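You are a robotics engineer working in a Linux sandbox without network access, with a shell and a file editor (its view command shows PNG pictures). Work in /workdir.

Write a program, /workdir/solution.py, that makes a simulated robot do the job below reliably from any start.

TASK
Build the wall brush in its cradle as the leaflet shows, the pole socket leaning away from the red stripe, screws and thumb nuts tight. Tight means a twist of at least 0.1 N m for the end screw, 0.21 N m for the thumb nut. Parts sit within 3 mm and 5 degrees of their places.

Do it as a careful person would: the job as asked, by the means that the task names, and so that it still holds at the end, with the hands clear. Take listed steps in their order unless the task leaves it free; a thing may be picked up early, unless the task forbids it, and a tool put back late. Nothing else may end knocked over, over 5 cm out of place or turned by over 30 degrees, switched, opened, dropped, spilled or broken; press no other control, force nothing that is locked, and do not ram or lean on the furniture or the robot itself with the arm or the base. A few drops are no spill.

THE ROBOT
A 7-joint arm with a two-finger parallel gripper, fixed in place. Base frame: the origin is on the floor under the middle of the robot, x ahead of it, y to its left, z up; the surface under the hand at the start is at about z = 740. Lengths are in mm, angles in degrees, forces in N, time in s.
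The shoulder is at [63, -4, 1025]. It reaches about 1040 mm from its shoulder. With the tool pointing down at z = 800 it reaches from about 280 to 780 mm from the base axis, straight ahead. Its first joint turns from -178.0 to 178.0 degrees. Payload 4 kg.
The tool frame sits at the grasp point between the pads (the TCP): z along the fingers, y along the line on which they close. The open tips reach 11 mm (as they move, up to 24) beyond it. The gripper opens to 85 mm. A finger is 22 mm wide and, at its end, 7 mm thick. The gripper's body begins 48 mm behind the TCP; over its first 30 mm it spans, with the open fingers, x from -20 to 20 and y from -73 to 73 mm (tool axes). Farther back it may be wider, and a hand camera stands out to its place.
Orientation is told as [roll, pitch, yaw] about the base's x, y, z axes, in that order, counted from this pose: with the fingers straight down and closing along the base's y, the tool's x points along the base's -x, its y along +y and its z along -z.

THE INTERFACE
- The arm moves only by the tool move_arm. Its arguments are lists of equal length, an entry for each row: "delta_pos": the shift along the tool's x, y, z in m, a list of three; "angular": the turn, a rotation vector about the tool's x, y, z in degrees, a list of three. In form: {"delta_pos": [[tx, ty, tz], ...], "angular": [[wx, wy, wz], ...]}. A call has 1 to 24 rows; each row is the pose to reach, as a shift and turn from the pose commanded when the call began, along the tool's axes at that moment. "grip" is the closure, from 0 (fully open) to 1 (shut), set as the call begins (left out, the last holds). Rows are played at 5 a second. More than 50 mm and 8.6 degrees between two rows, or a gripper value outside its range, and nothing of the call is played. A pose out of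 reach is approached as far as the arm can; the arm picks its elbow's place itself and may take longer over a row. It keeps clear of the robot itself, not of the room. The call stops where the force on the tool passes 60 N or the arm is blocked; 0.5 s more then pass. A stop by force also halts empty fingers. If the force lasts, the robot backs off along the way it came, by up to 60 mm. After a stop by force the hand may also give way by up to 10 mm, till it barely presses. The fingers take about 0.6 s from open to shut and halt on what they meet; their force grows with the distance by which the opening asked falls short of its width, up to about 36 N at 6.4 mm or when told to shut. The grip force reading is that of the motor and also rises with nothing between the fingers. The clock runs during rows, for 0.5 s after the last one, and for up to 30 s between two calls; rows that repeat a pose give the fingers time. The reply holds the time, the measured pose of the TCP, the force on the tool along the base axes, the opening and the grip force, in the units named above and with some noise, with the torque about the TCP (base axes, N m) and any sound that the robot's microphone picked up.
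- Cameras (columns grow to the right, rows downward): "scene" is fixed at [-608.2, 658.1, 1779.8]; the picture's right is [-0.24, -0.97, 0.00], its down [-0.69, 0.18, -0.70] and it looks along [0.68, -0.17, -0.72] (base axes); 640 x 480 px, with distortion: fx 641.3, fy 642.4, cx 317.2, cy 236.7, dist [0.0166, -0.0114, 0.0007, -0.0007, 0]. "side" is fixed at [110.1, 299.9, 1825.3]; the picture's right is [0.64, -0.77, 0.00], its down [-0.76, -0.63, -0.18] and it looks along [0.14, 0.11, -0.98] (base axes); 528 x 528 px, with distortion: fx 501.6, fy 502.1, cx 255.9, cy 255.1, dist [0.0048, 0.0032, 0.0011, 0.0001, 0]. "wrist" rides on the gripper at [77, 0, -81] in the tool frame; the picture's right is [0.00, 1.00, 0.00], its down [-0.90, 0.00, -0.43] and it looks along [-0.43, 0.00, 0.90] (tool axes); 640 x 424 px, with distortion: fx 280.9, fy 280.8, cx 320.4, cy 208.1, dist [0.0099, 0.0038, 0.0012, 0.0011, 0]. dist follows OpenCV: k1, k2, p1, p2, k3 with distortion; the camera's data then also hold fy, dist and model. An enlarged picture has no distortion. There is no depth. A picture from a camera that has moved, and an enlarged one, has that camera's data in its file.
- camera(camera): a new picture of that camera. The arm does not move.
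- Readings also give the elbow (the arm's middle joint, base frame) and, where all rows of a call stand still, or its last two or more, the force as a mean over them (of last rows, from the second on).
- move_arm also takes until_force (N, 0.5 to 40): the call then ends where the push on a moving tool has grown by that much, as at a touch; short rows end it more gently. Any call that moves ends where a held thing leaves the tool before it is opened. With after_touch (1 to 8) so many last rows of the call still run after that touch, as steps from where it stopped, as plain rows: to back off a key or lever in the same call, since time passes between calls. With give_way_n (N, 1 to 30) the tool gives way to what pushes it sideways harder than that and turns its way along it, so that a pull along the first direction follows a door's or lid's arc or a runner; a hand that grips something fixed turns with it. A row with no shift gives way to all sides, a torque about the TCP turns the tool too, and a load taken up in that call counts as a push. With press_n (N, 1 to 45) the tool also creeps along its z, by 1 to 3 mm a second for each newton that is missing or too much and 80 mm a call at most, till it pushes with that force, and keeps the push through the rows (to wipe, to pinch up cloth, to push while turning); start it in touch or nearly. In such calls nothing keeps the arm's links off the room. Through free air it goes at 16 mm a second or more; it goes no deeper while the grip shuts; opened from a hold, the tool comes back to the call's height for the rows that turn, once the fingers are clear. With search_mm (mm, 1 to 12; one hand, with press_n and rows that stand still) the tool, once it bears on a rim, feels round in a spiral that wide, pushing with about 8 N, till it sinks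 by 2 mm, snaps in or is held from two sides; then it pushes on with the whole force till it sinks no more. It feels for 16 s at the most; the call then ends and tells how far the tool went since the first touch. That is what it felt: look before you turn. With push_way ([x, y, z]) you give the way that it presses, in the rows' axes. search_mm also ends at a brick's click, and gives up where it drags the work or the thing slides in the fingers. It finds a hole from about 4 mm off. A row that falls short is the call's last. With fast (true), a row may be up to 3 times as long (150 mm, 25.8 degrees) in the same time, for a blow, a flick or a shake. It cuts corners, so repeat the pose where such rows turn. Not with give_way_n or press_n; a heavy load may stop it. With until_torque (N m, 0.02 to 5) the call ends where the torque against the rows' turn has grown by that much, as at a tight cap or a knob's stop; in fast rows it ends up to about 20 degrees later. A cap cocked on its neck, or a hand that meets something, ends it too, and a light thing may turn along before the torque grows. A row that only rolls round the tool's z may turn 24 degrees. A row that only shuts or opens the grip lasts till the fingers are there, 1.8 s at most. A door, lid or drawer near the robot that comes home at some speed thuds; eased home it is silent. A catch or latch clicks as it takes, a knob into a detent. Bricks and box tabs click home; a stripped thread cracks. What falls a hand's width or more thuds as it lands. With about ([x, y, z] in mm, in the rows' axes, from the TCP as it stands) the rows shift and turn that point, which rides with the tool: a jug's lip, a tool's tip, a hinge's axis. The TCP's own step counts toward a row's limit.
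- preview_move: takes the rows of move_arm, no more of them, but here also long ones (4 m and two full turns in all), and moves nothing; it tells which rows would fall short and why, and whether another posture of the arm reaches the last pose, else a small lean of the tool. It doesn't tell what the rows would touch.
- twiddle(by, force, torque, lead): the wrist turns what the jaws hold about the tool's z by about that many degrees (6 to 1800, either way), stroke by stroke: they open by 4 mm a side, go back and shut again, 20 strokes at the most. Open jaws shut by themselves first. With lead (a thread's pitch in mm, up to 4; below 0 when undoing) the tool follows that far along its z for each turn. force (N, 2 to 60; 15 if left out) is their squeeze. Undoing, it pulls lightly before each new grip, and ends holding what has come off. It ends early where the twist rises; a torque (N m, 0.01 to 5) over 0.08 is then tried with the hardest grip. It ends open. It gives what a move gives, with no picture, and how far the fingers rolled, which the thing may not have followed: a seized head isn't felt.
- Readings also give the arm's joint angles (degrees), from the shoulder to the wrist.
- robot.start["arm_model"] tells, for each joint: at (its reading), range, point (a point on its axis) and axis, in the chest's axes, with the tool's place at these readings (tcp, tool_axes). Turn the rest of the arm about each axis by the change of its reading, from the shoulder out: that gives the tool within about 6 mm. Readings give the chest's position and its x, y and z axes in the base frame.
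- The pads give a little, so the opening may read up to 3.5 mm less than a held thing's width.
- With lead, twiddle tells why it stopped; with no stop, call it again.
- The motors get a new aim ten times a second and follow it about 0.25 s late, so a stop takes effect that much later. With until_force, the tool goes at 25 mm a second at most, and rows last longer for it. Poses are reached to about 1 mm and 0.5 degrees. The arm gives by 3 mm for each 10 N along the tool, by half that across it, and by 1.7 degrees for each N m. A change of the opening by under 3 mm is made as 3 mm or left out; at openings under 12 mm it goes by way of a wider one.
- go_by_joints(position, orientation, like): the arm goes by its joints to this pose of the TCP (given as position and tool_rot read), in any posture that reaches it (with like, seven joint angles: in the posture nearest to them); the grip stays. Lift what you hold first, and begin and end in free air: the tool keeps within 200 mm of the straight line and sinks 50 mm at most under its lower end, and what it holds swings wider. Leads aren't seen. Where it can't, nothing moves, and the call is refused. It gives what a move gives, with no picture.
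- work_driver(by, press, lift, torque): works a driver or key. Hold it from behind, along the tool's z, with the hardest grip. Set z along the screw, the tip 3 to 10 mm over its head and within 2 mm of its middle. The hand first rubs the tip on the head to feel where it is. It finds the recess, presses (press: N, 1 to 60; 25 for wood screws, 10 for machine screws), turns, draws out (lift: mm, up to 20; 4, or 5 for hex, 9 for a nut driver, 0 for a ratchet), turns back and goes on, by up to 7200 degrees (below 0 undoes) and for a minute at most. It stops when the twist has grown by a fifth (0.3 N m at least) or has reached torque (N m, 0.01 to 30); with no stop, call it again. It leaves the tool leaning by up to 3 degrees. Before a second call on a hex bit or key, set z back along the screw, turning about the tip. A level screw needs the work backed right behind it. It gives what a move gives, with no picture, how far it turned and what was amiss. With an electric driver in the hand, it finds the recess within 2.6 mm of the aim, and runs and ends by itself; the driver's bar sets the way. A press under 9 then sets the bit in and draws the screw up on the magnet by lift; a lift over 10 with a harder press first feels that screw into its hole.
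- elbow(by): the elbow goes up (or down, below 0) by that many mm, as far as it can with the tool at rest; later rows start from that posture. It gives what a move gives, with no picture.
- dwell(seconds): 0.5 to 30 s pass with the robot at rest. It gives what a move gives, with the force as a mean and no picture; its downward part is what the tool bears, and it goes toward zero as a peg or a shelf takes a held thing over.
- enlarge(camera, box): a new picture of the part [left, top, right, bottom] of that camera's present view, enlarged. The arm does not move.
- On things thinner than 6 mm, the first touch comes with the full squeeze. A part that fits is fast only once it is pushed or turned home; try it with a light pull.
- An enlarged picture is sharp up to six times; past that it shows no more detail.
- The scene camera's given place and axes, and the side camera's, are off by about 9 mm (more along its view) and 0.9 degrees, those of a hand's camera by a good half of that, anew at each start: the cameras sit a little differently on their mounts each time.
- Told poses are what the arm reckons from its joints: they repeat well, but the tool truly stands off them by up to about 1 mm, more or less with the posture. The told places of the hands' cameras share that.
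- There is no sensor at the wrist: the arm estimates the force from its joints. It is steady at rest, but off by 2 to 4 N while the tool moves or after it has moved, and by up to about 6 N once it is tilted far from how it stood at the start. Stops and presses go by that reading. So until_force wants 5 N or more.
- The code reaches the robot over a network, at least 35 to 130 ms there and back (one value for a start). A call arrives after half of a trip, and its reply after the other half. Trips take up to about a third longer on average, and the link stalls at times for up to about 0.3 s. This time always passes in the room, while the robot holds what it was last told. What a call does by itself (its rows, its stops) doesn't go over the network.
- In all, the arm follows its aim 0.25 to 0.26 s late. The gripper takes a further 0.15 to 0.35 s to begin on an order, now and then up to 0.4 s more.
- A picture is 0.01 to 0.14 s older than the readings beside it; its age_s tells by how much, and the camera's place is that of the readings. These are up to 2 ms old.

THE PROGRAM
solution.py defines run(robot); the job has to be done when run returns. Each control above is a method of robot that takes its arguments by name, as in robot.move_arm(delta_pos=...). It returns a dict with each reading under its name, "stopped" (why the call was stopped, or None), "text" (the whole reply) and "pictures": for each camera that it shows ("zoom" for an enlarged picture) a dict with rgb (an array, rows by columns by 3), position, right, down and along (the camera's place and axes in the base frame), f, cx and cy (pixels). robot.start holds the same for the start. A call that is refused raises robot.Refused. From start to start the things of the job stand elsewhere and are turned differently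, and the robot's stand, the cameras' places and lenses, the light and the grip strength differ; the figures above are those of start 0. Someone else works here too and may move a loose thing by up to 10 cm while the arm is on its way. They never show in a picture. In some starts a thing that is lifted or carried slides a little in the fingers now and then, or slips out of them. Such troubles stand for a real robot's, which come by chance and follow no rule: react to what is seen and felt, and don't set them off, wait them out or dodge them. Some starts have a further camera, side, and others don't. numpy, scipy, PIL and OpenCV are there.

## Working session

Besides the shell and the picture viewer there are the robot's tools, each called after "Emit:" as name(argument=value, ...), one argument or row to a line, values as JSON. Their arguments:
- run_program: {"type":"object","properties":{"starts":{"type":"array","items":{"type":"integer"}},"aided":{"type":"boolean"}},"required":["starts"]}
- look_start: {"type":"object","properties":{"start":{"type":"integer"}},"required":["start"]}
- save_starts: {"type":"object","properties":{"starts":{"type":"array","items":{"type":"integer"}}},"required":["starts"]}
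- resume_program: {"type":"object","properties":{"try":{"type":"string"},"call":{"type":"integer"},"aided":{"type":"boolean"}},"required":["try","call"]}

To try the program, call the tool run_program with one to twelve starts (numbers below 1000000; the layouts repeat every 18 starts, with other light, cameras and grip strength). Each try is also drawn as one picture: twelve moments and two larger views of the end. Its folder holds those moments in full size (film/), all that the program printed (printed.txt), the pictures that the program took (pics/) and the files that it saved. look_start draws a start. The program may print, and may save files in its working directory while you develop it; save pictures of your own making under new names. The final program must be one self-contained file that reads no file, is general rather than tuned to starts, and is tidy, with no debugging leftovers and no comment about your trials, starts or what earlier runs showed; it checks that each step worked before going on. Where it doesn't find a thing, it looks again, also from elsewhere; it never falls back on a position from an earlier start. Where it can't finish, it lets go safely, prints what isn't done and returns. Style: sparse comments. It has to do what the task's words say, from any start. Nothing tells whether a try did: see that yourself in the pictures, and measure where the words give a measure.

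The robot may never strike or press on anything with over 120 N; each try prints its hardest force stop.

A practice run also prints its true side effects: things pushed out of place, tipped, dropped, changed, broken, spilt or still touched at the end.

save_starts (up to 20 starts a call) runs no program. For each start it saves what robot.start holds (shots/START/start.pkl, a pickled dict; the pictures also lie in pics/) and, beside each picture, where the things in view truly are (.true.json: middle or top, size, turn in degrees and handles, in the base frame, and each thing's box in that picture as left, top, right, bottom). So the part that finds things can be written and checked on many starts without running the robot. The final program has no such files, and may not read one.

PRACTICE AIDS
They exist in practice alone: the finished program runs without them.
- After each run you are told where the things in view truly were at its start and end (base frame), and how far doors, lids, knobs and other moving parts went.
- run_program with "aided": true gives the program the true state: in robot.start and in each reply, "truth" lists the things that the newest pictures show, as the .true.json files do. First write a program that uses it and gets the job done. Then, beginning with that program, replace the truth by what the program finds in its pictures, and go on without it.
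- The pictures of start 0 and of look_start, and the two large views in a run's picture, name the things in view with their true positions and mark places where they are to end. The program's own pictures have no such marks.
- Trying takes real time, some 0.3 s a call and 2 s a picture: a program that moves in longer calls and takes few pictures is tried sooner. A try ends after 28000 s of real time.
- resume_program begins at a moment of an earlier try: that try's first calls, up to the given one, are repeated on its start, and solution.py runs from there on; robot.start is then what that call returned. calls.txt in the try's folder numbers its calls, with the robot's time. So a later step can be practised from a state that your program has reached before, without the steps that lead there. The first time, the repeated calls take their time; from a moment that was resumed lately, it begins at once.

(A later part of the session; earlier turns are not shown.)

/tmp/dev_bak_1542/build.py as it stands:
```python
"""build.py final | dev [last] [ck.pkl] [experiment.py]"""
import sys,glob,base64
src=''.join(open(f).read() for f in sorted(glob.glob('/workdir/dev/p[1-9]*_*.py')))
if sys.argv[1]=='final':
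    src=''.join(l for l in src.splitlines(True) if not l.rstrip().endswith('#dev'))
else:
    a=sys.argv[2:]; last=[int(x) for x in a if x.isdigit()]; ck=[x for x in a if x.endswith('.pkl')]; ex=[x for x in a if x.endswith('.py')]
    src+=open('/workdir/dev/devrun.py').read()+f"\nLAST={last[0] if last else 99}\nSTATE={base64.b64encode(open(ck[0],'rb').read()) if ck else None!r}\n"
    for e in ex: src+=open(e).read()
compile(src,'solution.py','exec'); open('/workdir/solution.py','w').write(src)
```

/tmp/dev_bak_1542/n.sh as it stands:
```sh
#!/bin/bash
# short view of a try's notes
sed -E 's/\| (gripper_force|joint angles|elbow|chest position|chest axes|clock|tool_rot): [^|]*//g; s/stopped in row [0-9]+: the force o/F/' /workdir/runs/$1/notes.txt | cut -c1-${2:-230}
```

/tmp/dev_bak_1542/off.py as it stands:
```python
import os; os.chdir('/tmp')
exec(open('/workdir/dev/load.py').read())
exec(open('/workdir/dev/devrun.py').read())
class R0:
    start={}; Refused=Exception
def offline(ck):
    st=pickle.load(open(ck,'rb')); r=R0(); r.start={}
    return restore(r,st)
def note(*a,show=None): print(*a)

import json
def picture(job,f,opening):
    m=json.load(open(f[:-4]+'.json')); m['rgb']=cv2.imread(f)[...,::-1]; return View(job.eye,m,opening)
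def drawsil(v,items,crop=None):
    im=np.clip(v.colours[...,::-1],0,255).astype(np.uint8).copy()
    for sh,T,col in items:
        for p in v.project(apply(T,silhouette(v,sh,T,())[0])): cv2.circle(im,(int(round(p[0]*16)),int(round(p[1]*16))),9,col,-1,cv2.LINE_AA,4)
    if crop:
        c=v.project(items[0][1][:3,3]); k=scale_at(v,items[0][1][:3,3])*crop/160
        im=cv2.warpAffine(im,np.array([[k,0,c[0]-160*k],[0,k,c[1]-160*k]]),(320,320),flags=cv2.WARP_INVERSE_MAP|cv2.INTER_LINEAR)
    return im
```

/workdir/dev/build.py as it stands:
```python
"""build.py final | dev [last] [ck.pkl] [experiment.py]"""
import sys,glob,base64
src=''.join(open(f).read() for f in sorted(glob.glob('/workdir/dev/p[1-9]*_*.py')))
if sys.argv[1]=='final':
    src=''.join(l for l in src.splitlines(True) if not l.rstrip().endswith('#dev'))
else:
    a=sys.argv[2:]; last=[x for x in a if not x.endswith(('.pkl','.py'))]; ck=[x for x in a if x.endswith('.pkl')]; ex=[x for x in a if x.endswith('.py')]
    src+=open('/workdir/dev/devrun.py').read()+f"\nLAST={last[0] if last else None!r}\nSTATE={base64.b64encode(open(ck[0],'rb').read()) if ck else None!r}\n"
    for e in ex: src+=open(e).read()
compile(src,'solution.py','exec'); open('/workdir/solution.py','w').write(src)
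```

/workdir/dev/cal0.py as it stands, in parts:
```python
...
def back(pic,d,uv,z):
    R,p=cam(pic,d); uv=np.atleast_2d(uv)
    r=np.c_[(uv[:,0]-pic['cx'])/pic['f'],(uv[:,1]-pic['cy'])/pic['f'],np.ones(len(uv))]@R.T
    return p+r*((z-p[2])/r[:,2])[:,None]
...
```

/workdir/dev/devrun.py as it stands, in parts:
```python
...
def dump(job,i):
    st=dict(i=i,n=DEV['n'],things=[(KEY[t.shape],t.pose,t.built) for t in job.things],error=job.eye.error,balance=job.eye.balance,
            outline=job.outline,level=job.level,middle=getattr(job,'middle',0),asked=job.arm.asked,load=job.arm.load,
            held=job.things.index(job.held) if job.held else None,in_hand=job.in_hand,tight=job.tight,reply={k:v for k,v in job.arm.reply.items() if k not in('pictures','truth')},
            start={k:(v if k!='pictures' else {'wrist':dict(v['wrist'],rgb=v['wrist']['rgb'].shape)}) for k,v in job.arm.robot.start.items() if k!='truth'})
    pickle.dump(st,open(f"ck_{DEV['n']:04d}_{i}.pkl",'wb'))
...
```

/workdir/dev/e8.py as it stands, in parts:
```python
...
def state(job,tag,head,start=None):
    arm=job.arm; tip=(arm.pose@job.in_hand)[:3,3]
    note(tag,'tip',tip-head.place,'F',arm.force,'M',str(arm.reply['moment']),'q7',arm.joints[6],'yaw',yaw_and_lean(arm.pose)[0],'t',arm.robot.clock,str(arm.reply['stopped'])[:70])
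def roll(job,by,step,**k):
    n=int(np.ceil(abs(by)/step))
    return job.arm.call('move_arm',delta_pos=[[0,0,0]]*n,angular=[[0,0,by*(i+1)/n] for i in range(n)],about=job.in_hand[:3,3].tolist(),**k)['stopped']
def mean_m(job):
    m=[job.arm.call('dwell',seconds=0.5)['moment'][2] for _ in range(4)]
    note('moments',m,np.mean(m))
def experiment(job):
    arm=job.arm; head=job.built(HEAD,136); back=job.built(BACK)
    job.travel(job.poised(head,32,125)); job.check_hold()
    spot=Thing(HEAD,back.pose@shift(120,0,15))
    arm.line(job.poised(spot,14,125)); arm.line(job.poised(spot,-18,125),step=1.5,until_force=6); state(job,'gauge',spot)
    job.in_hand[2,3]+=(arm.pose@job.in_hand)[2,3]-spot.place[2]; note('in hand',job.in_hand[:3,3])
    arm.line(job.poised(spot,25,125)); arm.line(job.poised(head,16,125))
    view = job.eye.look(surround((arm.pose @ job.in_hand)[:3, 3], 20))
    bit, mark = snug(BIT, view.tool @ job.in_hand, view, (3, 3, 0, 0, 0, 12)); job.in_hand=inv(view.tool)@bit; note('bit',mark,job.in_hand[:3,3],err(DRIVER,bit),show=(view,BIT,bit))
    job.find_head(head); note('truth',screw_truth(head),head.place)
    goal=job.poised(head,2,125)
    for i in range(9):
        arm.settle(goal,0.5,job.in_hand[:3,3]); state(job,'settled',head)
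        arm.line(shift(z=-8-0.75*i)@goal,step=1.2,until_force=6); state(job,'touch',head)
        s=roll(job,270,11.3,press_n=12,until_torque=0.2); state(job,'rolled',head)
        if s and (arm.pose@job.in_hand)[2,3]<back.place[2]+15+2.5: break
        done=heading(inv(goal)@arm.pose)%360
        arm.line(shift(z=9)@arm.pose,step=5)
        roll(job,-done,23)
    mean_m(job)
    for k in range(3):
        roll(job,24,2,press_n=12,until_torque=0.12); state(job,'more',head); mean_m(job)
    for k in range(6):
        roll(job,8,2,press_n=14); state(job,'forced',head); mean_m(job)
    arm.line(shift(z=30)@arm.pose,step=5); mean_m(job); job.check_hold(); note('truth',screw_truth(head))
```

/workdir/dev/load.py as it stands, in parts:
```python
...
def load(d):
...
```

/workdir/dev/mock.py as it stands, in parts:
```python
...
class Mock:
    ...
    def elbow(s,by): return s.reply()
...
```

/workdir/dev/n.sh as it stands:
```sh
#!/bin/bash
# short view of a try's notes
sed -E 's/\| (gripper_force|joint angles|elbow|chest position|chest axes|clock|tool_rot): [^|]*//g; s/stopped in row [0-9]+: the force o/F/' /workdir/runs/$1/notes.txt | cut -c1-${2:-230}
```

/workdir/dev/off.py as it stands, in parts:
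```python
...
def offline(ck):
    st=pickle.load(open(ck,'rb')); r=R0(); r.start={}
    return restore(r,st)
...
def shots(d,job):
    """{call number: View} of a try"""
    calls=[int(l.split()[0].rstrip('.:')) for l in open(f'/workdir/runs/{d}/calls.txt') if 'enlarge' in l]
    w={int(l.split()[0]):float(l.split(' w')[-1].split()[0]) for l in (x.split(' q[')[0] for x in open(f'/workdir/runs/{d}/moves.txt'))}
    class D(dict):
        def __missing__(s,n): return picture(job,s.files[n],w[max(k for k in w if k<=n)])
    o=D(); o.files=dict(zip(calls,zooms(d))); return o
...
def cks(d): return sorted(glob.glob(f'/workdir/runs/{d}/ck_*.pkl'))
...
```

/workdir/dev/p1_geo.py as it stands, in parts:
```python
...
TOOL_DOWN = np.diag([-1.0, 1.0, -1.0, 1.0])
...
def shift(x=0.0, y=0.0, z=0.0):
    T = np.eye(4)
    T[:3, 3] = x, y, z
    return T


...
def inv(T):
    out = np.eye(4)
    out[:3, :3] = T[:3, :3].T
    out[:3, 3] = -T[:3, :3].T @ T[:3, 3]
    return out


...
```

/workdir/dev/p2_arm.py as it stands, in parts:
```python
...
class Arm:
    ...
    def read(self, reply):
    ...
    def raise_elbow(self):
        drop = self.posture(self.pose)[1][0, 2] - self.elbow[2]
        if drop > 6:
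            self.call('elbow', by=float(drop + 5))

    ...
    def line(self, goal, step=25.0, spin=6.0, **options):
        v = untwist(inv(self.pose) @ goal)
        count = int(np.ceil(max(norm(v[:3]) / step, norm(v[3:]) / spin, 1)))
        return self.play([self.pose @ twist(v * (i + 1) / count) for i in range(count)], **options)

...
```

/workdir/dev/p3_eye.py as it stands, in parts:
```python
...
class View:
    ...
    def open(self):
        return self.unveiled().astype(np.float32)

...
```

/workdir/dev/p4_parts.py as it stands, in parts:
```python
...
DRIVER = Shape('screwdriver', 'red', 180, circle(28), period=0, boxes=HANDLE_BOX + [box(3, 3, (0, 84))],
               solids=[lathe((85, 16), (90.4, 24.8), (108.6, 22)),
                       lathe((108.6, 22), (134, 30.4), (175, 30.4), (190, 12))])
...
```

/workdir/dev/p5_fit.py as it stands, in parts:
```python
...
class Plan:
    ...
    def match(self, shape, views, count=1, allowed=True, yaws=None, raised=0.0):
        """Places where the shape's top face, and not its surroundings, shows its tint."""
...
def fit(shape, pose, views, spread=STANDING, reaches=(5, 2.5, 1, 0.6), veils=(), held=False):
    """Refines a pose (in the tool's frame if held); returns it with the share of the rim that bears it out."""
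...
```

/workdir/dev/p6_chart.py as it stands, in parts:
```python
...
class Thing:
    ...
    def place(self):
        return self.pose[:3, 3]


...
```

```bash
cd /workdir; awk '$1>=306 && $1<=316' runs/025_start39/moves.txt | cut -c1-210; awk '$1>=362 && $1<=372' runs/025_start39/moves.txt | cut -c1-260
```

```text
306 move_arm 3 [-0.4 -0.7  0.5] [-0.1 -0.1  0.1] -> [565.5, 300.9, 973.4] [0.4, -0.3, -19.8] F[-1.8, -1.0, -1.6] M[0.09, -0.35, 0.05] w26.7 q[21.9, 42.7, -19.3, 59.1, 13.2, 79.6, 121.5] 
307 move_arm 9 [-1.1  1.3  8.6] [0.4 0.3 0.2] -> [567.3, 302.5, 968.3] [-0.3, 0.2, -19.8] F[-1.1, 0.0, -0.9] M[-0.03, -0.19, 0.0] w26.7 q[22.3, 43.9, -19.2, 57.8, 13.4, 80.5, 121.5] stopped in row 9: the force 
308 move_arm 24 [0 0 0] [  0.   0. 270.] -> [567.2, 303.1, 966.6] [0.3, 0.1, 70.2] F[-2.2, -2.0, 10.4] M[-0.12, 0.09, 0.01] w26.7 q[47.4, 45.3, 38.3, 59.6, -26.4, 83.1, -124.7] 
309 move_arm 3 [ 0.  0. -9.] [0. 0. 0.] -> [567.2, 303.3, 966.6] [0.2, 0.2, 70.2] F[-0.9, -1.2, -0.8] M[0.02, -0.16, 0.0] w26.7 q[47.4, 45.3, 38.2, 59.5, -26.3, 83.2, -124.7] 
310 move_arm 12 [0 0 0] [   0.     0.  -269.8] -> [567.7, 302.3, 967.2] [-0.3, 0.1, -19.8] F[-0.9, -0.1, -2.0] M[-0.04, 0.02, -0.11] w26.7 q[7.9, 55.2, -63.9, 57.0, 47.5, 90.7, 103.5] 
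311 move_arm 3 [ 0.4 -0.7 -5.6] [-0.3 -0.1  0.2] -> [567.2, 302.8, 972.6] [-0.1, 0.1, -20.1] F[-1.5, -0.4, -1.9] M[-0.02, -0.15, -0.04] w26.7 q[8.0, 54.8, -63.7, 56.6, 47.0, 91.1, 103.5] 
312 move_arm 3 [-0.2 -0.7 -0.2] [-0.1 -0.1 -0.1] -> [567.2, 301.8, 972.5] [-0.1, 0.1, -20.1] F[-1.9, 0.5, -1.1] M[-0.26, -0.19, 0.01] w26.7 q[7.9, 54.7, -63.7, 56.7, 47.0, 91.0, 103.5] 
313 move_arm 9 [ 0.1 -0.   8.4] [-0.1 -0.1 -0.1] -> [567.1, 301.9, 967.2] [-0.1, 0.1, -20.1] F[-2.6, -0.4, 0.0] M[-0.21, -0.3, 0.05] w26.7 q[7.8, 54.9, -63.4, 57.4, 47.0, 90.2, 103.3] stopped in row 9: the forc
314 move_arm 24 [0 0 0] [  0.   0. 270.] -> [566.9, 302.7, 966.5] [0.1, 0.0, 69.9] F[-3.1, -1.8, 12.3] M[-0.18, 0.06, -0.06] w26.7 q[31.0, 42.2, 0.7, 59.0, -0.5, 78.9, -140.5] 
315 move_arm 3 [ 0.  0. -9.] [0. 0. 0.] -> [566.9, 302.5, 966.5] [0.1, 0.0, 69.9] F[-1.4, -0.1, 0.2] M[0.02, -0.16, -0.06] w26.7 q[30.9, 42.1, 0.7, 59.1, -0.6, 78.9, -140.4] 
316 move_arm 12 [0 0 0] [   0.     0.  -270.1] -> [566.8, 301.8, 967.2] [0.0, -0.1, -20.1] F[-1.4, -1.5, -2.9] M[0.06, -0.14, -0.02] w26.7 q[7.1, 55.8, -66.3, 57.8, 49.3, 91.0, 102.0] 
362 dwell 0 [0] [0] -> [567.1, 302.0, 967.1] [0.0, 0.0, -20.4] F[-0.9, 1.3, -1.3] M[-0.22, -0.18, -0.01] w26.7 q[7.3, 55.5, -65.2, 57.6, 48.4, 90.7, 102.3] 
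363 dwell 0 [0] [0] -> [567.1, 302.0, 967.1] [0.0, 0.0, -20.4] F[-0.9, 1.4, -1.4] M[-0.22, -0.18, -0.02] w26.7 q[7.3, 55.5, -65.2, 57.6, 48.4, 90.7, 102.3] 
364 dwell 0 [0] [0] -> [567.1, 302.0, 967.1] [0.0, 0.0, -20.4] F[-1.0, 1.4, -1.3] M[-0.23, -0.18, -0.02] w26.7 q[7.3, 55.5, -65.2, 57.6, 48.4, 90.7, 102.3] 
365 move_arm 12 [0 0 0] [ 0.  0. 24.] -> [566.3, 302.3, 966.9] [-0.1, -0.2, -42.2] F[-1.5, 0.1, -2.3] M[-0.18, -0.14, 0.11] w26.7 q[8.4, 53.6, -60.3, 57.8, 44.6, 88.9, 82.1] stopped in row 12: the torque grew by the amount asked; the commanded pose is now the 
366 dwell 0 [0] [0] -> [566.3, 302.3, 966.9] [-0.1, -0.2, -42.2] F[-1.4, 0.0, -1.9] M[-0.19, -0.14, 0.11] w26.7 q[8.4, 53.6, -60.3, 57.8, 44.6, 88.9, 82.1] 
367 dwell 0 [0] [0] -> [566.3, 302.3, 966.9] [-0.1, -0.2, -42.2] F[-1.5, 0.0, -1.9] M[-0.2, -0.14, 0.11] w26.7 q[8.4, 53.6, -60.3, 57.8, 44.6, 88.9, 82.1] 
368 dwell 0 [0] [0] -> [566.3, 302.3, 966.9] [-0.1, -0.2, -42.2] F[-1.5, 0.0, -2.0] M[-0.19, -0.16, 0.11] w26.7 q[8.4, 53.6, -60.3, 57.8, 44.6, 88.9, 82.1] 
369 dwell 0 [0] [0] -> [566.3, 302.3, 966.9] [-0.1, -0.2, -42.2] F[-1.5, 0.0, -1.9] M[-0.17, -0.16, 0.11] w26.7 q[8.4, 53.6, -60.3, 57.8, 44.6, 88.9, 82.1] 
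370 move_arm 12 [0 0 0] [ 0.  0. 24.] -> [567.5, 302.5, 966.9] [-0.3, -0.2, -66.1] F[-2.4, -0.9, 12.9] M[-0.39, 0.14, -0.08] w26.7 q[9.9, 52.2, -55.0, 57.1, 40.4, 87.6, 60.5] 
371 dwell 0 [0] [0] -> [567.5, 302.5, 966.9] [-0.3, -0.2, -66.1] F[-2.4, -1.0, 12.7] M[-0.39, 0.14, -0.09] w26.7 q[9.9, 52.1, -55.0, 57.2, 40.4, 87.6, 60.5] 
372 dwell 0 [0] [0] -> [567.5, 302.5, 966.9] [-0.3, -0.2, -66.1] F[-2.4, -0.9, 12.7] M[-0.39, 0.13, -0.09] w26.7 q[9.9, 52.1, -55.0, 57.2, 40.4, 87.6, 60.5] 
```

```bash
cd /workdir; grep -h " feel " runs/023_start{37,38,39,42,61,51,52,48,54}/notes.txt | cut -c1-60,330-520 | head -20; for s in 37 38 39 42 61 51 52 48 54; do for n in $(grep " feel " runs/023_start$s/notes.txt | cut -d' ' -f1 | head -2); do echo "== $s $n"; awk -v n=$n '$1>=n-1 && $1<=n+2' runs/023_start$s/moves.txt | sed -E 's/q\[[^]]*\]//; s/M\[[^]]*\]//' | cut -c1-200; done; done | head -60
```

```text
164 feel clock: 265.9 | position: [432.4, 365.5, 816.9] | to0, 0.0, 0.0], [0.0, 1.0, 0.0], [0.0, 0.0, 1.0]] | stopped in row 2: it sank and bears again, or is held from two sides; the commanded pose is now the measured one [-1.9 -0.4 -1.4] [ 1.9 -0.7 
221 feel clock: 365.5 | position: [399.7, 396.5, 814.0] | to0, 0.0, 0.0], [0.0, 1.0, 0.0], [0.0, 0.0, 1.0]] | stopped in row 2: it sank and bears again, or is held from two sides; the commanded pose is now the measured one [-1.  -0.6  1. ] [ 3.5 -0.4 
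271 feel clock: 461.9 | position: [279.8, 499.0, 824.7] | to0, 0.0, 0.0], [0.0, 1.0, 0.0], [0.0, 0.0, 1.0]] | stopped in row 2: it sank and bears again, or is held from two sides; the commanded pose is now the measured one [-0.1  2.3  0.6] [-4.2 -3.1 
382 feel clock: 892.5 | position: [415.0, 419.2, 874.2] | to0, 0.0, 0.0], [0.0, 1.0, 0.0], [0.0, 0.0, 1.0]] | stopped in row 2: it sank and bears again, or is held from two sides; the commanded pose is now the measured one [ 1.2 -0.9 -2.3] [ 1.2  0.7 
214 feel clock: 358.9 | position: [352.3, 500.8, 827.9] | to0, 0.0, 0.0], [0.0, 1.0, 0.0], [0.0, 0.0, 1.0]] | stopped in row 2: it sank and bears again, or is held from two sides; the commanded pose is now the measured one [ 0.9 -1.   2.3] [-3.9 -0.1 
241 feel clock: 415.6 | position: [548.4, 316.1, 831.3] | to0, 0.0, 0.0], [0.0, 1.0, 0.0], [0.0, 0.0, 1.0]] | stopped in row 2: it sank and bears again, or is held from two sides; the commanded pose is now the measured one [ 1.4 -1.6  0.8] [-1.4 -2.8 
328 feel clock: 807.3 | position: [489.7, 418.9, 872.8] | to0, 0.0, 0.0], [0.0, 1.0, 0.0], [0.0, 0.0, 1.0]] | stopped in row 2: it sank and bears again, or is held from two sides; the commanded pose is now the measured one [-0.8 -2.3  3. ] [-1.2  0.9 
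348 feel clock: 847.4 | position: [430.9, 435.7, 852.2] | to0, 0.0, 0.0], [0.0, 1.0, 0.0], [0.0, 0.0, 1.0]] | stopped in row 2: it sank and bears again, or is held from two sides; the commanded pose is now the measured one [0.5 0.5 0.9] [-1.5 -3.8  0.
221 feel clock: 353.0 | position: [433.1, 366.8, 816.9] | to0, 0.0, 0.0], [0.0, 1.0, 0.0], [0.0, 0.0, 1.0]] | stopped in row 2: it sank and bears again, or is held from two sides; the commanded pose is now the measured one [ 0.5 -0.7 -0.1] [-1.  -0.7 
243 feel clock: 391.8 | position: [360.4, 438.2, 815.2] | to0, 0.0, 0.0], [0.0, 1.0, 0.0], [0.0, 0.0, 1.0]] | stopped in row 2: it sank and bears again, or is held from two sides; the commanded pose is now the measured one [ 0.7  0.7 -0.3] [-3.4 -2.1 
468 feel clock: 1106.5 | position: [380.3, 455.1, 872.9] | t0, 0.0, 0.0], [0.0, 1.0, 0.0], [0.0, 0.0, 1.0]] | stopped in row 2: it sank and bears again, or is held from two sides; the commanded pose is now the measured one [-0.3 -1.  -0.2] [-1.7 -1.4 
180 feel clock: 317.0 | position: [539.9, 261.6, 816.0] | to0, 0.0002], [0.0, 1.0, 0.0001], [-0.0002, -0.0001, 1.0]] [-2.3 -0.8 10.3] [-0.6  1.  -0.4 -0.1 -0.1  0.5]
204 feel clock: 368.9 | position: [470.8, 330.9, 815.3] | to0, 0.0, 0.0], [0.0, 1.0, 0.0], [0.0, 0.0, 1.0]] | stopped in row 2: it sank and bears again, or is held from two sides; the commanded pose is now the measured one [0.6 1.4 2.6] [-3.3  1.4 -0.
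282 feel clock: 520.8 | position: [550.7, 247.5, 828.2] | to0, 0.0, 0.0], [0.0, 1.0, 0.0], [0.0, 0.0, 1.0]] | stopped in row 2: it sank and bears again, or is held from two sides; the commanded pose is now the measured one [-0.2  1.3  3. ] [-2.3 -1.3 
405 feel clock: 1107.0 | position: [490.7, 350.9, 873.6] | t0, 0.0, 0.0], [0.0, 1.0, 0.0], [0.0, 0.0, 1.0]] | stopped in row 2: it sank and bears again, or is held from two sides; the commanded pose is now the measured one [-1.4  0.4  2.4] [-2.6 -3.1 
425 feel clock: 1151.1 | position: [434.3, 368.0, 851.7] | t0, 0.0, 0.0], [0.0, 1.0, 0.0], [0.0, 0.0, 1.0]] | stopped in row 2: it sank and bears again, or is held from two sides; the commanded pose is now the measured one [2.2 0.7 0.2] [-3.   3.1  0.
225 feel clock: 382.9 | position: [468.4, 400.5, 824.8] | to0, 0.0001], [0.0, 1.0, 0.0002], [-0.0001, -0.0002, 1.0]] [ 1.7 -3.6  5.4] [-3.1  0.1  1.2 -2.3  0.6  1.1]
305 feel clock: 544.8 | position: [551.3, 318.0, 828.3] | to0, 0.0, 0.0], [0.0, 1.0, 0.0], [0.0, 0.0, 1.0]] | stopped in row 2: it sank and bears again, or is held from two sides; the commanded pose is now the measured one [ 1.1 -0.2  1.6] [-1.7  1.3 
228 feel clock: 371.6 | position: [318.0, 472.1, 827.6] | to0, 0.0, 0.0], [0.0, 1.0, 0.0], [0.0, 0.0, 1.0]] | stopped in row 2: it sank and bears again, or is held from two sides; the commanded pose is now the measured one [-2.5  2.4  2. ] [-4.1 -1.  
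254 feel clock: 435.8 | position: [532.2, 247.0, 825.3] | to0, 0.0, 0.0], [0.0, 1.0, 0.0], [0.0, 0.0, 1.0]] | stopped in row 2: it sank and bears again, or is held from two sides; the commanded pose is now the measured one [-0.6  1.1  1.2] [-5.5 -0.3 
== 37 164
163 move_arm 14 [-0.2 -0.4 18.7] [-0.2 -0.1  0. ] -> [432.2, 366.7, 829.7] [0.0, 0.6, 134.6] F[2.0, -1.5, 0.8]  w35.9  stopped in row 3: the force on the tool changed by as much as was asked; the comm
164 move_arm 2 [0. 0. 0.] [0. 0. 0.] -> [432.4, 365.5, 816.9] [-0.3, 0.1, 135.5] F[-1.9, -0.4, -1.4]  w35.9  stopped in row 2: it sank and bears again, or is held from two sides; the commanded pose is
165 move_arm 5 [0. 0. 0.] [0. 0. 0.] -> [432.4, 365.5, 816.9] [-0.3, 0.1, 135.5] F[-2.0, 0.3, -1.9]  w48.0  
166 move_arm 6 [  0.  -0. -42.] [0. 0. 0.] -> [432.3, 365.9, 858.9] [-0.3, 0.1, 135.5] F[-1.3, -0.9, -1.0]  w48.0  
== 37 221
220 move_arm 13 [ 0.2 -0.2 16.5] [ 0.2  0.1 -0.1] -> [396.7, 400.5, 819.8] [0.0, -0.8, -45.2] F[1.6, 1.6, 1.2]  w49.9  stopped in row 8: the force on the tool changed by as much as was asked; the comm
221 move_arm 2 [0. 0. 0.] [0. 0. 0.] -> [399.7, 396.5, 814.0] [-0.1, 2.9, -44.8] F[-1.0, -0.6, 1.0]  w49.9  stopped in row 2: it sank and bears again, or is held from two sides; the commanded pose is 
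222 move_arm 5 [0. 0. 0.] [0. 0. 0.] -> [399.7, 396.5, 814.0] [-0.1, 2.9, -44.8] F[-0.9, -0.5, -0.3]  w62.4  
223 move_arm 6 [  0.   0. -42.] [0. 0. 0.] -> [401.6, 395.0, 856.0] [-0.1, 2.9, -44.8] F[-1.5, 1.6, -2.8]  w62.4  
== 38 214
213 move_arm 13 [-14.5  -0.4   7.9] [-0.2  0.1 -0.4] -> [355.0, 499.9, 837.7] [4.7, 63.6, 169.2] F[0.3, -0.5, 1.7]  w10.9  stopped in row 9: the force on the tool changed by as much as was asked; the 
214 move_arm 2 [0. 0. 0.] [0. 0. 0.] -> [352.3, 500.8, 827.9] [3.6, 64.4, 168.4] F[0.9, -1.0, 2.3]  w10.9  stopped in row 2: it sank and bears again, or is held from two sides; the commanded pose is n
215 move_arm 5 [0. 0. 0.] [0. 0. 0.] -> [352.2, 500.8, 827.9] [3.5, 64.4, 168.4] F[1.1, -1.3, 0.6]  w22.4  
216 move_arm 6 [  0.  -0. -42.] [0. 0. 0.] -> [315.2, 510.6, 845.9] [3.5, 64.3, 168.4] F[2.5, -3.0, -1.9]  w22.4  
== 38 241
240 move_arm 13 [-12.7  -0.1  10.8] [ 0.2 -0.1  0.4] -> [552.6, 316.2, 837.8] [-2.7, 50.5, 132.7] F[1.0, -2.2, 1.2]  w10.9  stopped in row 9: the force on the tool changed by as much as was asked; the
241 move_arm 2 [0. 0. 0.] [0. 0. 0.] -> [548.4, 316.1, 831.3] [-1.9, 50.9, 133.0] F[1.4, -1.6, 0.8]  w10.5  stopped in row 2: it sank and bears again, or is held from two sides; the commanded pose is 
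242 move_arm 5 [0. 0. 0.] [0. 0. 0.] -> [548.4, 316.1, 831.3] [-1.9, 50.9, 133.0] F[1.5, -2.1, -0.4]  w22.4  
243 move_arm 6 [  0.  -0. -42.] [0. 0. 0.] -> [525.8, 339.0, 857.6] [-2.0, 50.9, 133.0] F[0.4, -1.4, -2.0]  w22.4  
== 42 221
220 move_arm 13 [-0.1  0.3 18.1] [-0.3 -0.1 -0.1] -> [433.5, 367.2, 829.1] [-0.9, 0.6, 135.5] F[-1.3, 0.6, 1.4]  w36.1  stopped in row 4: the force on the tool changed by as much as was asked; the com
221 move_arm 2 [0. 0. 0.] [0. 0. 0.] -> [433.1, 366.8, 816.9] [-1.5, 0.5, 135.2] F[0.5, -0.7, -0.1]  w36.1  stopped in row 2: it sank and bears again, or is held from two sides; the commanded pose is 
222 move_arm 5 [0. 0. 0.] [0. 0. 0.] -> [433.1, 366.9, 817.0] [-1.5, 0.5, 135.2] F[0.7, -0.3, -0.5]  w47.5  
223 move_arm 6 [ -0.   0. -42.] [0. 0. 0.] -> [432.1, 366.4, 858.8] [-1.5, 0.5, 135.2] F[-0.4, -0.4, -1.0]  w47.5  
== 42 243
242 move_arm 13 [ 0.  -0.  16.6] [ 0.  -0.1  0.3] -> [364.5, 436.8, 821.1] [0.3, 0.6, -45.0] F[-0.1, -0.1, -0.1]  w50.2  stopped in row 7: the force on the tool changed by as much as was asked; the co
243 move_arm 2 [0. 0. 0.] [0. 0. 0.] -> [360.4, 438.2, 815.2] [0.1, -2.4, -44.9] F[0.7, 0.7, -0.3]  w50.2  stopped in row 2: it sank and bears again, or is held from two sides; the commanded pose is n
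244 move_arm 5 [0. 0. 0.] [0. 0. 0.] -> [360.5, 438.3, 815.2] [0.1, -2.4, -44.9] F[0.6, 0.8, -1.2]  w62.3  
245 move_arm 6 [  0.  -0. -42.] [0. 0. 0.] -> [360.1, 439.8, 856.9] [0.1, -2.4, -44.9] F[1.0, -0.2, -1.9]  w62.3  
== 61 180
179 move_arm 14 [-0.   0.  18.7] [ 0.1 -0.1  0.2] -> [539.6, 260.3, 827.9] [0.2, 0.2, -44.9] F[-1.9, 1.9, 1.0]  w36.0  stopped in row 4: the force on the tool changed by as much as was asked; the comm
180 move_arm 2 [0. 0. 0.] [0. 0. 0.] -> [539.9, 261.6, 816.0] [0.0, 0.0, -44.1] F[-2.3, -0.8, 10.3]  w36.0  
181 move_arm 5 [0. 0. 0.] [0. 0. 0.] -> [539.9, 261.4, 816.1] [0.0, 0.0, -44.1] F[-0.7, 2.3, 1.8]  w47.9  
182 move_arm 6 [  0.   0. -42.] [0. 0. 0.] -> [539.5, 263.1, 853.2] [-0.3, 0.4, -45.1] F[-0.7, 1.3, -0.3]  w47.5  
== 61 204
203 move_arm 13 [ 0.  -0.3 16.8] [ 0.2 -0.4 -0.1] -> [473.4, 327.5, 821.4] [0.2, 0.7, -45.0] F[-0.1, 1.6, 2.6]  w50.2  stopped in row 8: the force on the tool changed by as much as was asked; the comm
204 move_arm 2 [0. 0. 0.] [0. 0. 0.] -> [470.8, 330.9, 815.3] [0.3, -2.5, -44.9] F[0.6, 1.4, 2.6]  w50.2  stopped in row 2: it sank and bears again, or is held from two sides; the commanded pose is no
205 move_arm 5 [0. 0. 0.] [0. 0. 0.] -> [470.9, 330.9, 815.3] [0.3, -2.5, -44.9] F[0.7, 1.6, 2.2]  w62.4  
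206 move_arm 6 [ -0.   0. -42.] [0. 0. 0.] -> [469.6, 332.5, 857.4] [0.4, -2.5, -44.9] F[-0.4, 2.4, 0.5]  w62.4  
== 51 225
224 move_arm 13 [-0.2 -1.7 17.3] [-0.   0.   0.1] -> [469.4, 396.9, 826.3] [4.8, 0.0, -45.1] F[-0.3, -0.8, 1.6]  w49.9  stopped in row 11: the force on the tool changed by as much as was asked; the co
225 move_arm 2 [0. 0. 0.] [0. 0. 0.] -> [468.4, 400.5, 824.8] [2.5, 0.8, -44.2] F[1.7, -3.6, 5.4]  w49.9  
226 move_arm 5 [0. 0. 0.] [0. 0. 0.] -> [468.5, 400.4, 824.9] [2.4, 0.8, -44.2] F[1.0, -0.5, -1.3]  w62.4  
227 move_arm 6 [  0.  -0. -42.] [0. 0. 0.] -> [464.9, 401.4, 862.7] [2.4, 0.8, -44.7] F[-0.1, -1.1, -1.1]  w62.4  
== 51 305
304 move_arm 13 [-14.2   0.6   7.5] [-0.  -0.3  0. ] -> [549.9, 318.1, 838.7] [-3.3, 61.9, 131.8] F[0.8, -0.6, 3.0]  w10.2  stopped in row 6: the force on the tool changed by as much as was asked; the
305 move_arm 2 [0. 0. 0.] [0. 0. 0.] -> [551.3, 318.0, 828.3] [-2.6, 62.7, 132.3] F[1.1, -0.2, 1.6]  w10.9  stopped in row 2: it sank and bears again, or is held from two sides; the commanded pose is 
306 move_arm 5 [0. 0. 0.] [0. 0. 0.] -> [551.3, 318.0, 828.3] [-2.6, 62.7, 132.3] F[0.7, -0.1, 0.8]  w22.7  
307 move_arm 6 [  0.   0. -42.] [0. 0. 0.] -> [524.7, 345.2, 847.5] [-2.7, 62.7, 132.2] F[1.2, -1.3, -0.4]  w22.7  
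== 48 228
227 move_arm 13 [-14.9  -0.4   7.8] [ 0.1 -0.1  0.1] -> [320.8, 472.0, 836.6] [2.9, 63.4, 157.7] F[-1.8, 3.7, 2.0]  w10.4  stopped in row 8: the force on the tool changed by as much as was asked; the 
228 move_arm 2 [0. 0. 0.] [0. 0. 0.] -> [318.0, 472.1, 827.6] [2.3, 63.6, 157.0] F[-2.5, 2.4, 2.0]  w10.4  stopped in row 2: it sank and bears again, or is held from two sides; the commanded pose is n
229 move_arm 5 [0. 0. 0.] [0. 0. 0.] -> [318.0, 472.1, 827.6] [2.3, 63.6, 157.0] F[-2.3, 2.6, 0.9]  w22.9  
230 move_arm 6 [  0.   0. -42.] [0. 0. 0.] -> [284.3, 488.2, 846.1] [2.2, 63.6, 157.0] F[-0.4, 0.7, 1.6]  w22.9  
== 48 254
253 move_arm 13 [-15.6   0.3   5.7] [-0.3  0.3  0. ] -> [532.4, 249.7, 836.3] [1.6, 70.2, -83.5] F[-1.0, 0.2, 1.9]  w10.4  stopped in row 7: the force on the tool changed by as much as was asked; the 
254 move_arm 2 [0. 0. 0.] [0. 0. 0.] -> [532.2, 247.0, 825.3] [0.4, 71.1, -84.1] F[-0.6, 1.1, 1.2]  w10.4  stopped in row 2: it sank and bears again, or is held from two sides; the commanded pose is n
255 move_arm 5 [0. 0. 0.] [0. 0. 0.] -> [532.3, 247.0, 825.3] [0.4, 71.1, -84.1] F[-0.4, 1.1, 0.4]  w22.9  
256 move_arm 6 [  0.   0. -42.] [0. 0. 0.] -> [536.2, 207.0, 838.8] [0.4, 71.1, -84.1] F[-0.8, -0.2, -1.6]  w22.9  
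```

```bash
cd /workdir
python3 - <<'EOF'
s=open('/workdir/dev/e8.py').read()
s=s.replace("until_torque=0.2); state","until_torque=0.25); state")
s=s.replace("""        arm.line(shift(z=9)@arm.pose,step=5)
        roll(job,-done,23)
""","""        arm.line(shift(z=18)@arm.pose,step=9); state(job,'lifted',head)
        roll(job,-done,23); arm.raise_elbow()
""")
s=s.replace("""    for k in range(3):
        roll(job,24,2,press_n=12,until_torque=0.12); state(job,'more',head); mean_m(job)
    for k in range(6):""","""    for k in range(2):
        roll(job,24,2,press_n=12,until_torque=0.25); state(job,'more',head); mean_m(job)
    for k in range(8):""").replace("for _ in range(4)]","for _ in range(1)]")
open('/workdir/dev/e8.py','w').write(s)
EOF
python3 dev/build.py dev runs/023_start39/ck_0293_11.pkl dev/e8.py
cat > /tmp/hd.py <<'EOF'
exec(open('/workdir/dev/off.py').read())
import re
rows=[]
for d in ['023_start%d'%i for i in (37,38,39,42,48,49,51,52,61)]:
    job=offline(cks(d)[0]); S=shots(d,job); lines=open(f'/workdir/runs/{d}/notes.txt').read().split('\n')
    items=[]
    for l in lines:
        m=re.match(r'(\d+) bit ([-0-9.]+) .* tip \[(.*?)\] \[true \[(.*?)\]',l)
        if m: items.append((int(m[1]),np.array(m[3].split(),float),np.array(m[4].split(),float)))
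    for n,tip,e in items[:12]:
        if n-1 in S.files and n in S.files:
            a,b=S[n-1],S[n]
            rows.append((d,n,tip[2]-e[2],tip,dict(rgb=a.rgb.astype(np.uint8),f=a.f,c=a.centre,tool=a.tool,opening=a.opening),dict(rgb=b.rgb.astype(np.uint8),f=b.f,c=b.centre,tool=b.tool,opening=b.opening)))
    print(d,[(n,round(t[2],1),round(t[2]-e[2],1)) for n,t,e in items[:14]])
pickle.dump([r[:4] for r in rows],open('/tmp/hd.pkl','wb'))
EOF
python3 /tmp/hd.py 2>&1 | sed 's/np.float64//g' | cut -c1-400
```

```text
023_start37 [(312, (154.6), (153.6)), (318, (163.3), (154.1)), (330, (160.8), (153.9)), (335, (161.3), (154.3)), (347, (160.8), (153.6)), (355, (154.3), (154.1))]
023_start38 [(256, (154.4), (155.3)), (262, (158.8), (154.9)), (273, (154.3), (155.0)), (278, (159.9), (154.8)), (290, (157.2), (154.6)), (298, (154.7), (154.8))]
023_start39 [(273, (153.7), (153.8)), (279, (155.7), (153.4)), (291, (154.9), (153.9)), (296, (154.0), (153.7)), (305, (153.2), (153.8)), (309, (153.7), (154.1)), (316, (153.9), (153.9)), (321, (153.7), (153.6)), (328, (156.2), (154.2)), (335, (153.7), (153.8)), (356, (154.1), (154.0)), (361, (154.7), (153.5)), (370, (154.3), (153.8)), (374, (154.7), (154.0))]
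023_start42 [(310, (154.3), (154.1)), (316, (155.0), (154.9)), (326, (154.7), (154.5)), (332, (155.0), (154.7)), (341, (155.1), (154.4)), (346, (154.8), (154.0)), (353, (155.2), (153.8)), (358, (155.1), (154.1)), (367, (155.2), (154.7)), (375, (154.2), (154.0)), (384, (156.3), (154.5)), (391, (154.3), (154.7)), (418, (154.4), (153.9)), (424, (154.5), (154.6))]
023_start48 [(273, (154.2), (154.3)), (279, (160.8), (154.4)), (297, (154.1), (152.7)), (303, (160.7), (152.9)), (317, (158.1), (152.7)), (325, (153.0), (152.8))]
023_start49 [(352, (154.3), (153.7)), (358, (162.4), (153.4)), (365, (156.7), (152.7)), (371, (153.7), (151.5)), (378, (155.2), (152.6)), (385, (152.8), (152.3)), (395, (156.6), (154.2)), (400, (161.6), (153.2)), (409, (161.0), (153.6)), (415, (157.0), (153.8)), (422, (161.3), (153.4)), (430, (158.6), (153.7)), (439, (127.3), (154.1)), (444, (126.1), (154.1))]
023_start51 [(320, (153.7), (153.5)), (326, (154.6), (153.0)), (333, (153.2), (153.8)), (340, (153.9), (153.2)), (347, (153.2), (153.5)), (356, (153.1), (153.2)), (366, (153.4), (153.1)), (371, (153.2), (152.7)), (382, (154.5), (153.0)), (390, (152.8), (152.9))]
023_start52 [(259, (154.9), (154.3)), (266, (156.0), (154.5)), (279, (155.1), (154.9)), (283, (154.9), (154.6)), (290, (155.9), (154.3)), (295, (154.7), (154.9)), (302, (154.9), (154.1)), (310, (154.8), (154.4)), (330, (154.8), (154.0)), (339, (167.9), (154.1)), (353, (155.3), (153.7)), (358, (155.1), (154.8)), (366, (154.9), (154.3)), (371, (154.6), (153.6))]
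023_start61 [(296, (153.3), (153.5)), (302, (156.1), (153.3)), (311, (151.5), (151.4)), (316, (151.0), (150.8)), (327, (151.3), (150.1)), (332, (151.0), (150.8)), (342, (150.5), (150.8)), (348, (150.3), (150.0)), (355, (150.0), (150.1)), (361, (150.4), (150.1))]
```

Emit:
resume_program(
  try="023_start39",
  call=293,
  aided=true,
)

```text
start 39: the program ran to its end; ended at 790 s after 67 calls; force stops 0; side effects: wb tools pz is still touched; picture: runs/026_start39/film.png
truly, at the start (base frame, mm): brush frame middle [399.0, 253.0, 758.0], turned -42.0 degrees; vinyl bristle block middle [309.0, 567.0, 764.0], turned -18.0 degrees; concrete bristle block middle [183.0, 538.0, 764.0], turned 14.0 degrees; grout bristle block middle [180.0, 687.0, 764.0], turned 157.0 degrees; concrete bristle block middle [315.0, 660.0, 764.0], turned 100.0 degrees; vinyl bristle block middle [270.0, 465.0, 764.0], turned -119.0 degrees; brush back middle [532.0, 466.0, 758.0], turned -46.0 degrees; pole socket middle [843.0, 345.0, 788.0], turned 44.0 degrees; end screw middle [435.0, 306.0, 744.0], turned -121.0 degrees; thumb nut middle [589.0, 133.0, 749.0], turned 78.0 degrees; end screw middle [712.0, 223.0, 744.0], turned 124.0 degrees; thumb nut middle [699.0, 312.0, 749.0], turned 125.0 degrees; frame rest middle [399.0, 253.0, 746.0], turned -42.0 degrees
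truly, at the end (base frame, mm): brush frame middle [470.0, 398.0, 786.0], turned -45.0 degrees; brush back middle [469.0, 399.0, 810.0], turned 135.0 degrees; pole socket middle [843.0, 345.0, 788.0], turned 44.0 degrees; end screw middle [374.0, 495.0, 798.0], turned 141.0 degrees; thumb nut middle [589.0, 133.0, 749.0], turned 78.0 degrees; end screw middle [566.0, 302.0, 800.0], turned -174.0 degrees; thumb nut middle [699.0, 312.0, 749.0], turned 125.0 degrees; cross screwdriver middle [567.0, 301.0, 924.0], turned -169.0 degrees; screw block middle [622.0, 198.0, 749.0], turned -45.0 degrees; frame rest middle [399.0, 253.0, 746.0], turned -42.0 degrees; tool block middle [708.0, 75.0, 775.0], turned 55.0 degrees; leaflet middle [686.0, 649.0, 873.0], turned -51.0 degrees
Not done: tightening the screw at 136 mm
```

```bash
cd /workdir; dev/n.sh 026_start39 150 | grep -v -e handle -e dwell -e moments -e settled
```

```text
297 bit 0.70 [ 0.1 -0.1  0.  -0.   0.   0.6] tip [  0.3  -0.4 154.9] [true [0.5 0.3 0.9] y-0 t1]
299 gauge tip [0.7 0.6 0.1] F [-2.3 -1.2 -1.3] M [0.07, -0.36, -0.02] q7 119.80 yaw -20.00 t 659.40 Fn the tool changed by as much as was ask
299 in hand [  0.3  -0.4 154.9]
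302 bit 0.80 [  0.3  -0.4 154.9] [true [-0.1  1.   1.3] y0 t1]
303 head 0.84 [ 1.4 -0.7 -0.   0.   0.   0. ]
303 truth {'centre': [566.0, 302.0, 803.0], 'yaw': -85.0, 'tilt': 0} [566.4 301.3 815.9]
307 touch tip [-0.4  0.5 -2.7] F [-0.6 -0.4 -1. ] M [0.05, -0.23, -0.04] q7 121.30 yaw -20.00 t 668.30 Fn the tool changed by as much as was aske
308 rolled tip [ 0.3  1.1 -4.3] F [-2.5 -2.3 10.6] M [-0.02, 0.09, 0.03] q7 -124.40 yaw 70.20 t 677.60 None
309 lifted tip [-0.3  0.1  5. ] F [-1.5 -0.9 -2. ] M [-0.03, -0.43, -0.1] q7 -124.70 yaw 70.30 t 679.10 None
314 touch tip [-0.4  0.8 -4.2] F [-1.8 -0.1  2.3] M [0.0, -0.09, -0.06] q7 127.30 yaw -19.90 t 691.50 None
315 rolled tip [ 0.1  1.1 -5. ] F [-3.3 -2.1 10.7] M [0.18, -0.22, 0.05] q7 -120.00 yaw 70.10 t 700.20 None
316 lifted tip [ 0.1 -0.2  5.3] F [-1.1 -2.2 -2.1] M [0.19, -0.19, -0.09] q7 -120.90 yaw 70.00 t 701.60 None
322 touch tip [-0.4  0.4 -5.1] F [-1.4  0.7  3.3] M [-0.24, 0.08, 0.03] q7 119.70 yaw -19.70 t 715.00 None
323 rolled tip [-0.   1.1 -5.8] F [-2.7 -0.7  8.9] M [-0.06, 0.05, -0.12] q7 -125.30 yaw 70.40 t 722.60 None
324 lifted tip [ 0.3 -0.9  3.2] F [-1.5 -1.1 -2.4] M [0.09, -0.45, -0.1] q7 -125.70 yaw 70.30 t 723.80 None
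328 touch tip [-0.3  0.4 -5.5] F [-0.9 -1.5  1.9] M [0.15, -0.03, 0.18] q7 120.10 yaw -20.00 t 734.50 None
329 rolled tip [ 0.1  0.9 -6.4] F [-4.1 -1.2 10.8] M [-0.08, -0.11, 0.15] q7 -125.50 yaw 70.00 t 742.20 None
330 lifted tip [ 0.2 -0.2  3.1] F [-1.  -1.1 -2.7] M [0.08, -0.06, -0.1] q7 -126.00 yaw 69.90 t 743.40 None
334 touch tip [-0.3  0.7 -6.5] F [-1.7 -0.9  0.6] M [0.12, -0.52, -0.07] q7 119.20 yaw -19.80 t 754.80 Fn the tool changed by as much as was ask
335 stopped stopped in row 5: the torque grew by the amount asked; the commanded pose is now the measured one
335 rolled tip [-0.7  0.4 -6.5] F [-2.4 -0.2 -0.8] M [-0.02, -0.44, -0.06] q7 85.10 yaw -57.70 t 756.60 stopped in row 5: the torque grew by the amoun
337 more tip [-0.7  0.7 -6.6] F [-3.2 -2.9 10.5] M [-0.13, -0.12, 0.03] q7 63.60 yaw -81.20 t 760.80 None
339 more tip [-0.8  0.8 -6.7] F [-3.5 -1.6 10.8] M [-0.1, -0.08, -0.02] q7 42.00 yaw -105.30 t 764.90 None
341 forced tip [-0.5  0.9 -6.9] F [-3.9 -1.8 14.3] M [-0.17, 0.1, 0.07] q7 34.50 yaw -113.30 t 767.40 None
343 forced tip [-0.4  0.9 -7. ] F [-4.  -2.6 11.7] M [0.0, -0.08, -0.01] q7 27.20 yaw -121.20 t 769.90 None
345 forced tip [-0.3  1.  -7.1] F [-5.4 -1.2 12.7] M [-0.16, -0.16, 0.06] q7 19.70 yaw -129.50 t 772.50 None
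347 forced tip [-0.2  1.  -6.8] F [-2.7 -1.4 12.4] M [-0.25, 0.11, 0.01] q7 12.90 yaw -137.10 t 775.00 None
349 forced tip [-0.1  1.2 -6.8] F [-4.   0.5 12.9] M [-0.36, 0.22, -0.01] q7 5.60 yaw -145.40 t 777.50 None
351 forced tip [-0.1  1.3 -6.9] F [-3.2 -1.5 13.4] M [-0.09, -0.02, 0.1] q7 -2.00 yaw -153.40 t 780.00 None
353 forced tip [-0.1  1.6 -6.9] F [-4.8 -2.6 15.1] M [0.01, 0.09, -0.1] q7 -9.00 yaw -161.50 t 782.60 None
355 forced tip [ 0.   1.4 -6.9] F [-2.9 -0.8 13.3] M [-0.13, 0.15, 0.01] q7 -16.20 yaw -169.40 t 785.10 None
360 bit 0.72 [ 0.2 -0.1  0.  -0.  -0.   0.2] tip [ -0.8  -0.5 156.9] [true [2.6 0.9 3.1] y-0 t0]
360 truth {'centre': [566.0, 302.0, 800.0], 'yaw': -174.0, 'tilt': 0}
360 END ['tightening the screw at 136 mm', 'putting the screwdriver back']
```

```bash
cd /workdir; python3 - <<'EOF'
s=open('/workdir/dev/e8.py').read()
s=s.replace("if s and (arm.pose@job.in_hand)[2,3]<back.place[2]+15+2.5: break","""if s:
            s=roll(job,30,3,press_n=12,until_torque=0.25); state(job,'again',head)
            if s: break""")
s=s.replace("for i in range(9)","for i in range(11)").replace("for k in range(8)","for k in range(10)").replace("mean_m(job)\n","pass\n")
open('/workdir/dev/e8.py','w').write(s)
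EOF
python3 dev/build.py dev runs/023_start39/ck_0293_11.pkl dev/e8.py
cat > /tmp/hd2.py <<'EOF'
exec(open('/workdir/dev/off.py').read())
rows=pickle.load(open('/tmp/hd.pkl','rb')); cache={}
out=[]
for d,n,z,tip in rows:
    if d not in cache:
        job=offline(cks(d)[0]); cache={d:(job,shots(d,job))}
    job,S=cache[d]; v=S[n-1]
    yaw=None; res=[]
    for start in (154,164):
        best=None
        P=inv(shift(z=start)@TOOL_DOWN)
        r=[]
        for spread in [(0.5,0.5,12,0.02,0.02,0),(0.15,0.5,12,0.02,0.02,0)]:
            pose,share=fit(DRIVER,P,[v],spread,(14,14,8,4,2,1,0.6),held=True); r+=[pose[2,3]-z,share]
        res+=r
    out.append(res); print(d[-2:],n,np.round(res,2).tolist(),flush=True)
out=np.array(out); print(np.abs(out[:,::2]).max(0),out[:,::2].std(0),out[:,1::2].min(0))
EOF
(timeout 550 python3 /tmp/hd2.py > /tmp/hd2.out 2>&1 &)
```

```text
(no output)
```

Emit:
resume_program(
  try="023_start39",
  call=293,
  aided=true,
)

```text
start 39: the program ran to its end; ended at 822 s after 69 calls; force stops 0; side effects: wb tools pz is still touched; picture: runs/027_start39/film.png
truly, at the start (base frame, mm): brush frame middle [399.0, 253.0, 758.0], turned -42.0 degrees; vinyl bristle block middle [309.0, 567.0, 764.0], turned -18.0 degrees; concrete bristle block middle [183.0, 538.0, 764.0], turned 14.0 degrees; grout bristle block middle [180.0, 687.0, 764.0], turned 157.0 degrees; concrete bristle block middle [315.0, 660.0, 764.0], turned 100.0 degrees; vinyl bristle block middle [270.0, 465.0, 764.0], turned -119.0 degrees; brush back middle [532.0, 466.0, 758.0], turned -46.0 degrees; pole socket middle [843.0, 345.0, 788.0], turned 44.0 degrees; end screw middle [435.0, 306.0, 744.0], turned -121.0 degrees; thumb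 nut middle [589.0, 133.0, 749.0], turned 78.0 degrees; end screw middle [712.0, 223.0, 744.0], turned 124.0 degrees; thumb nut middle [699.0, 312.0, 749.0], turned 125.0 degrees; frame rest middle [399.0, 253.0, 746.0], turned -42.0 degrees
truly, at the end (base frame, mm): brush frame middle [471.0, 399.0, 786.0], turned -45.0 degrees; brush back middle [470.0, 399.0, 810.0], turned 134.0 degrees; pole socket middle [843.0, 345.0, 788.0], turned 44.0 degrees; end screw middle [375.0, 496.0, 798.0], turned 140.0 degrees; thumb nut middle [589.0, 133.0, 749.0], turned 78.0 degrees; end screw middle [566.0, 302.0, 798.0], turned -174.0 degrees; thumb nut middle [699.0, 312.0, 749.0], turned 125.0 degrees; cross screwdriver middle [566.0, 301.0, 903.0], turned 0.0 degrees; screw block middle [622.0, 198.0, 749.0], turned -45.0 degrees; frame rest middle [399.0, 253.0, 746.0], turned -42.0 degrees; tool block middle [708.0, 75.0, 775.0], turned 55.0 degrees; leaflet middle [686.0, 649.0, 873.0], turned -51.0 degrees
Not done: tightening the screw at 136 mm
```

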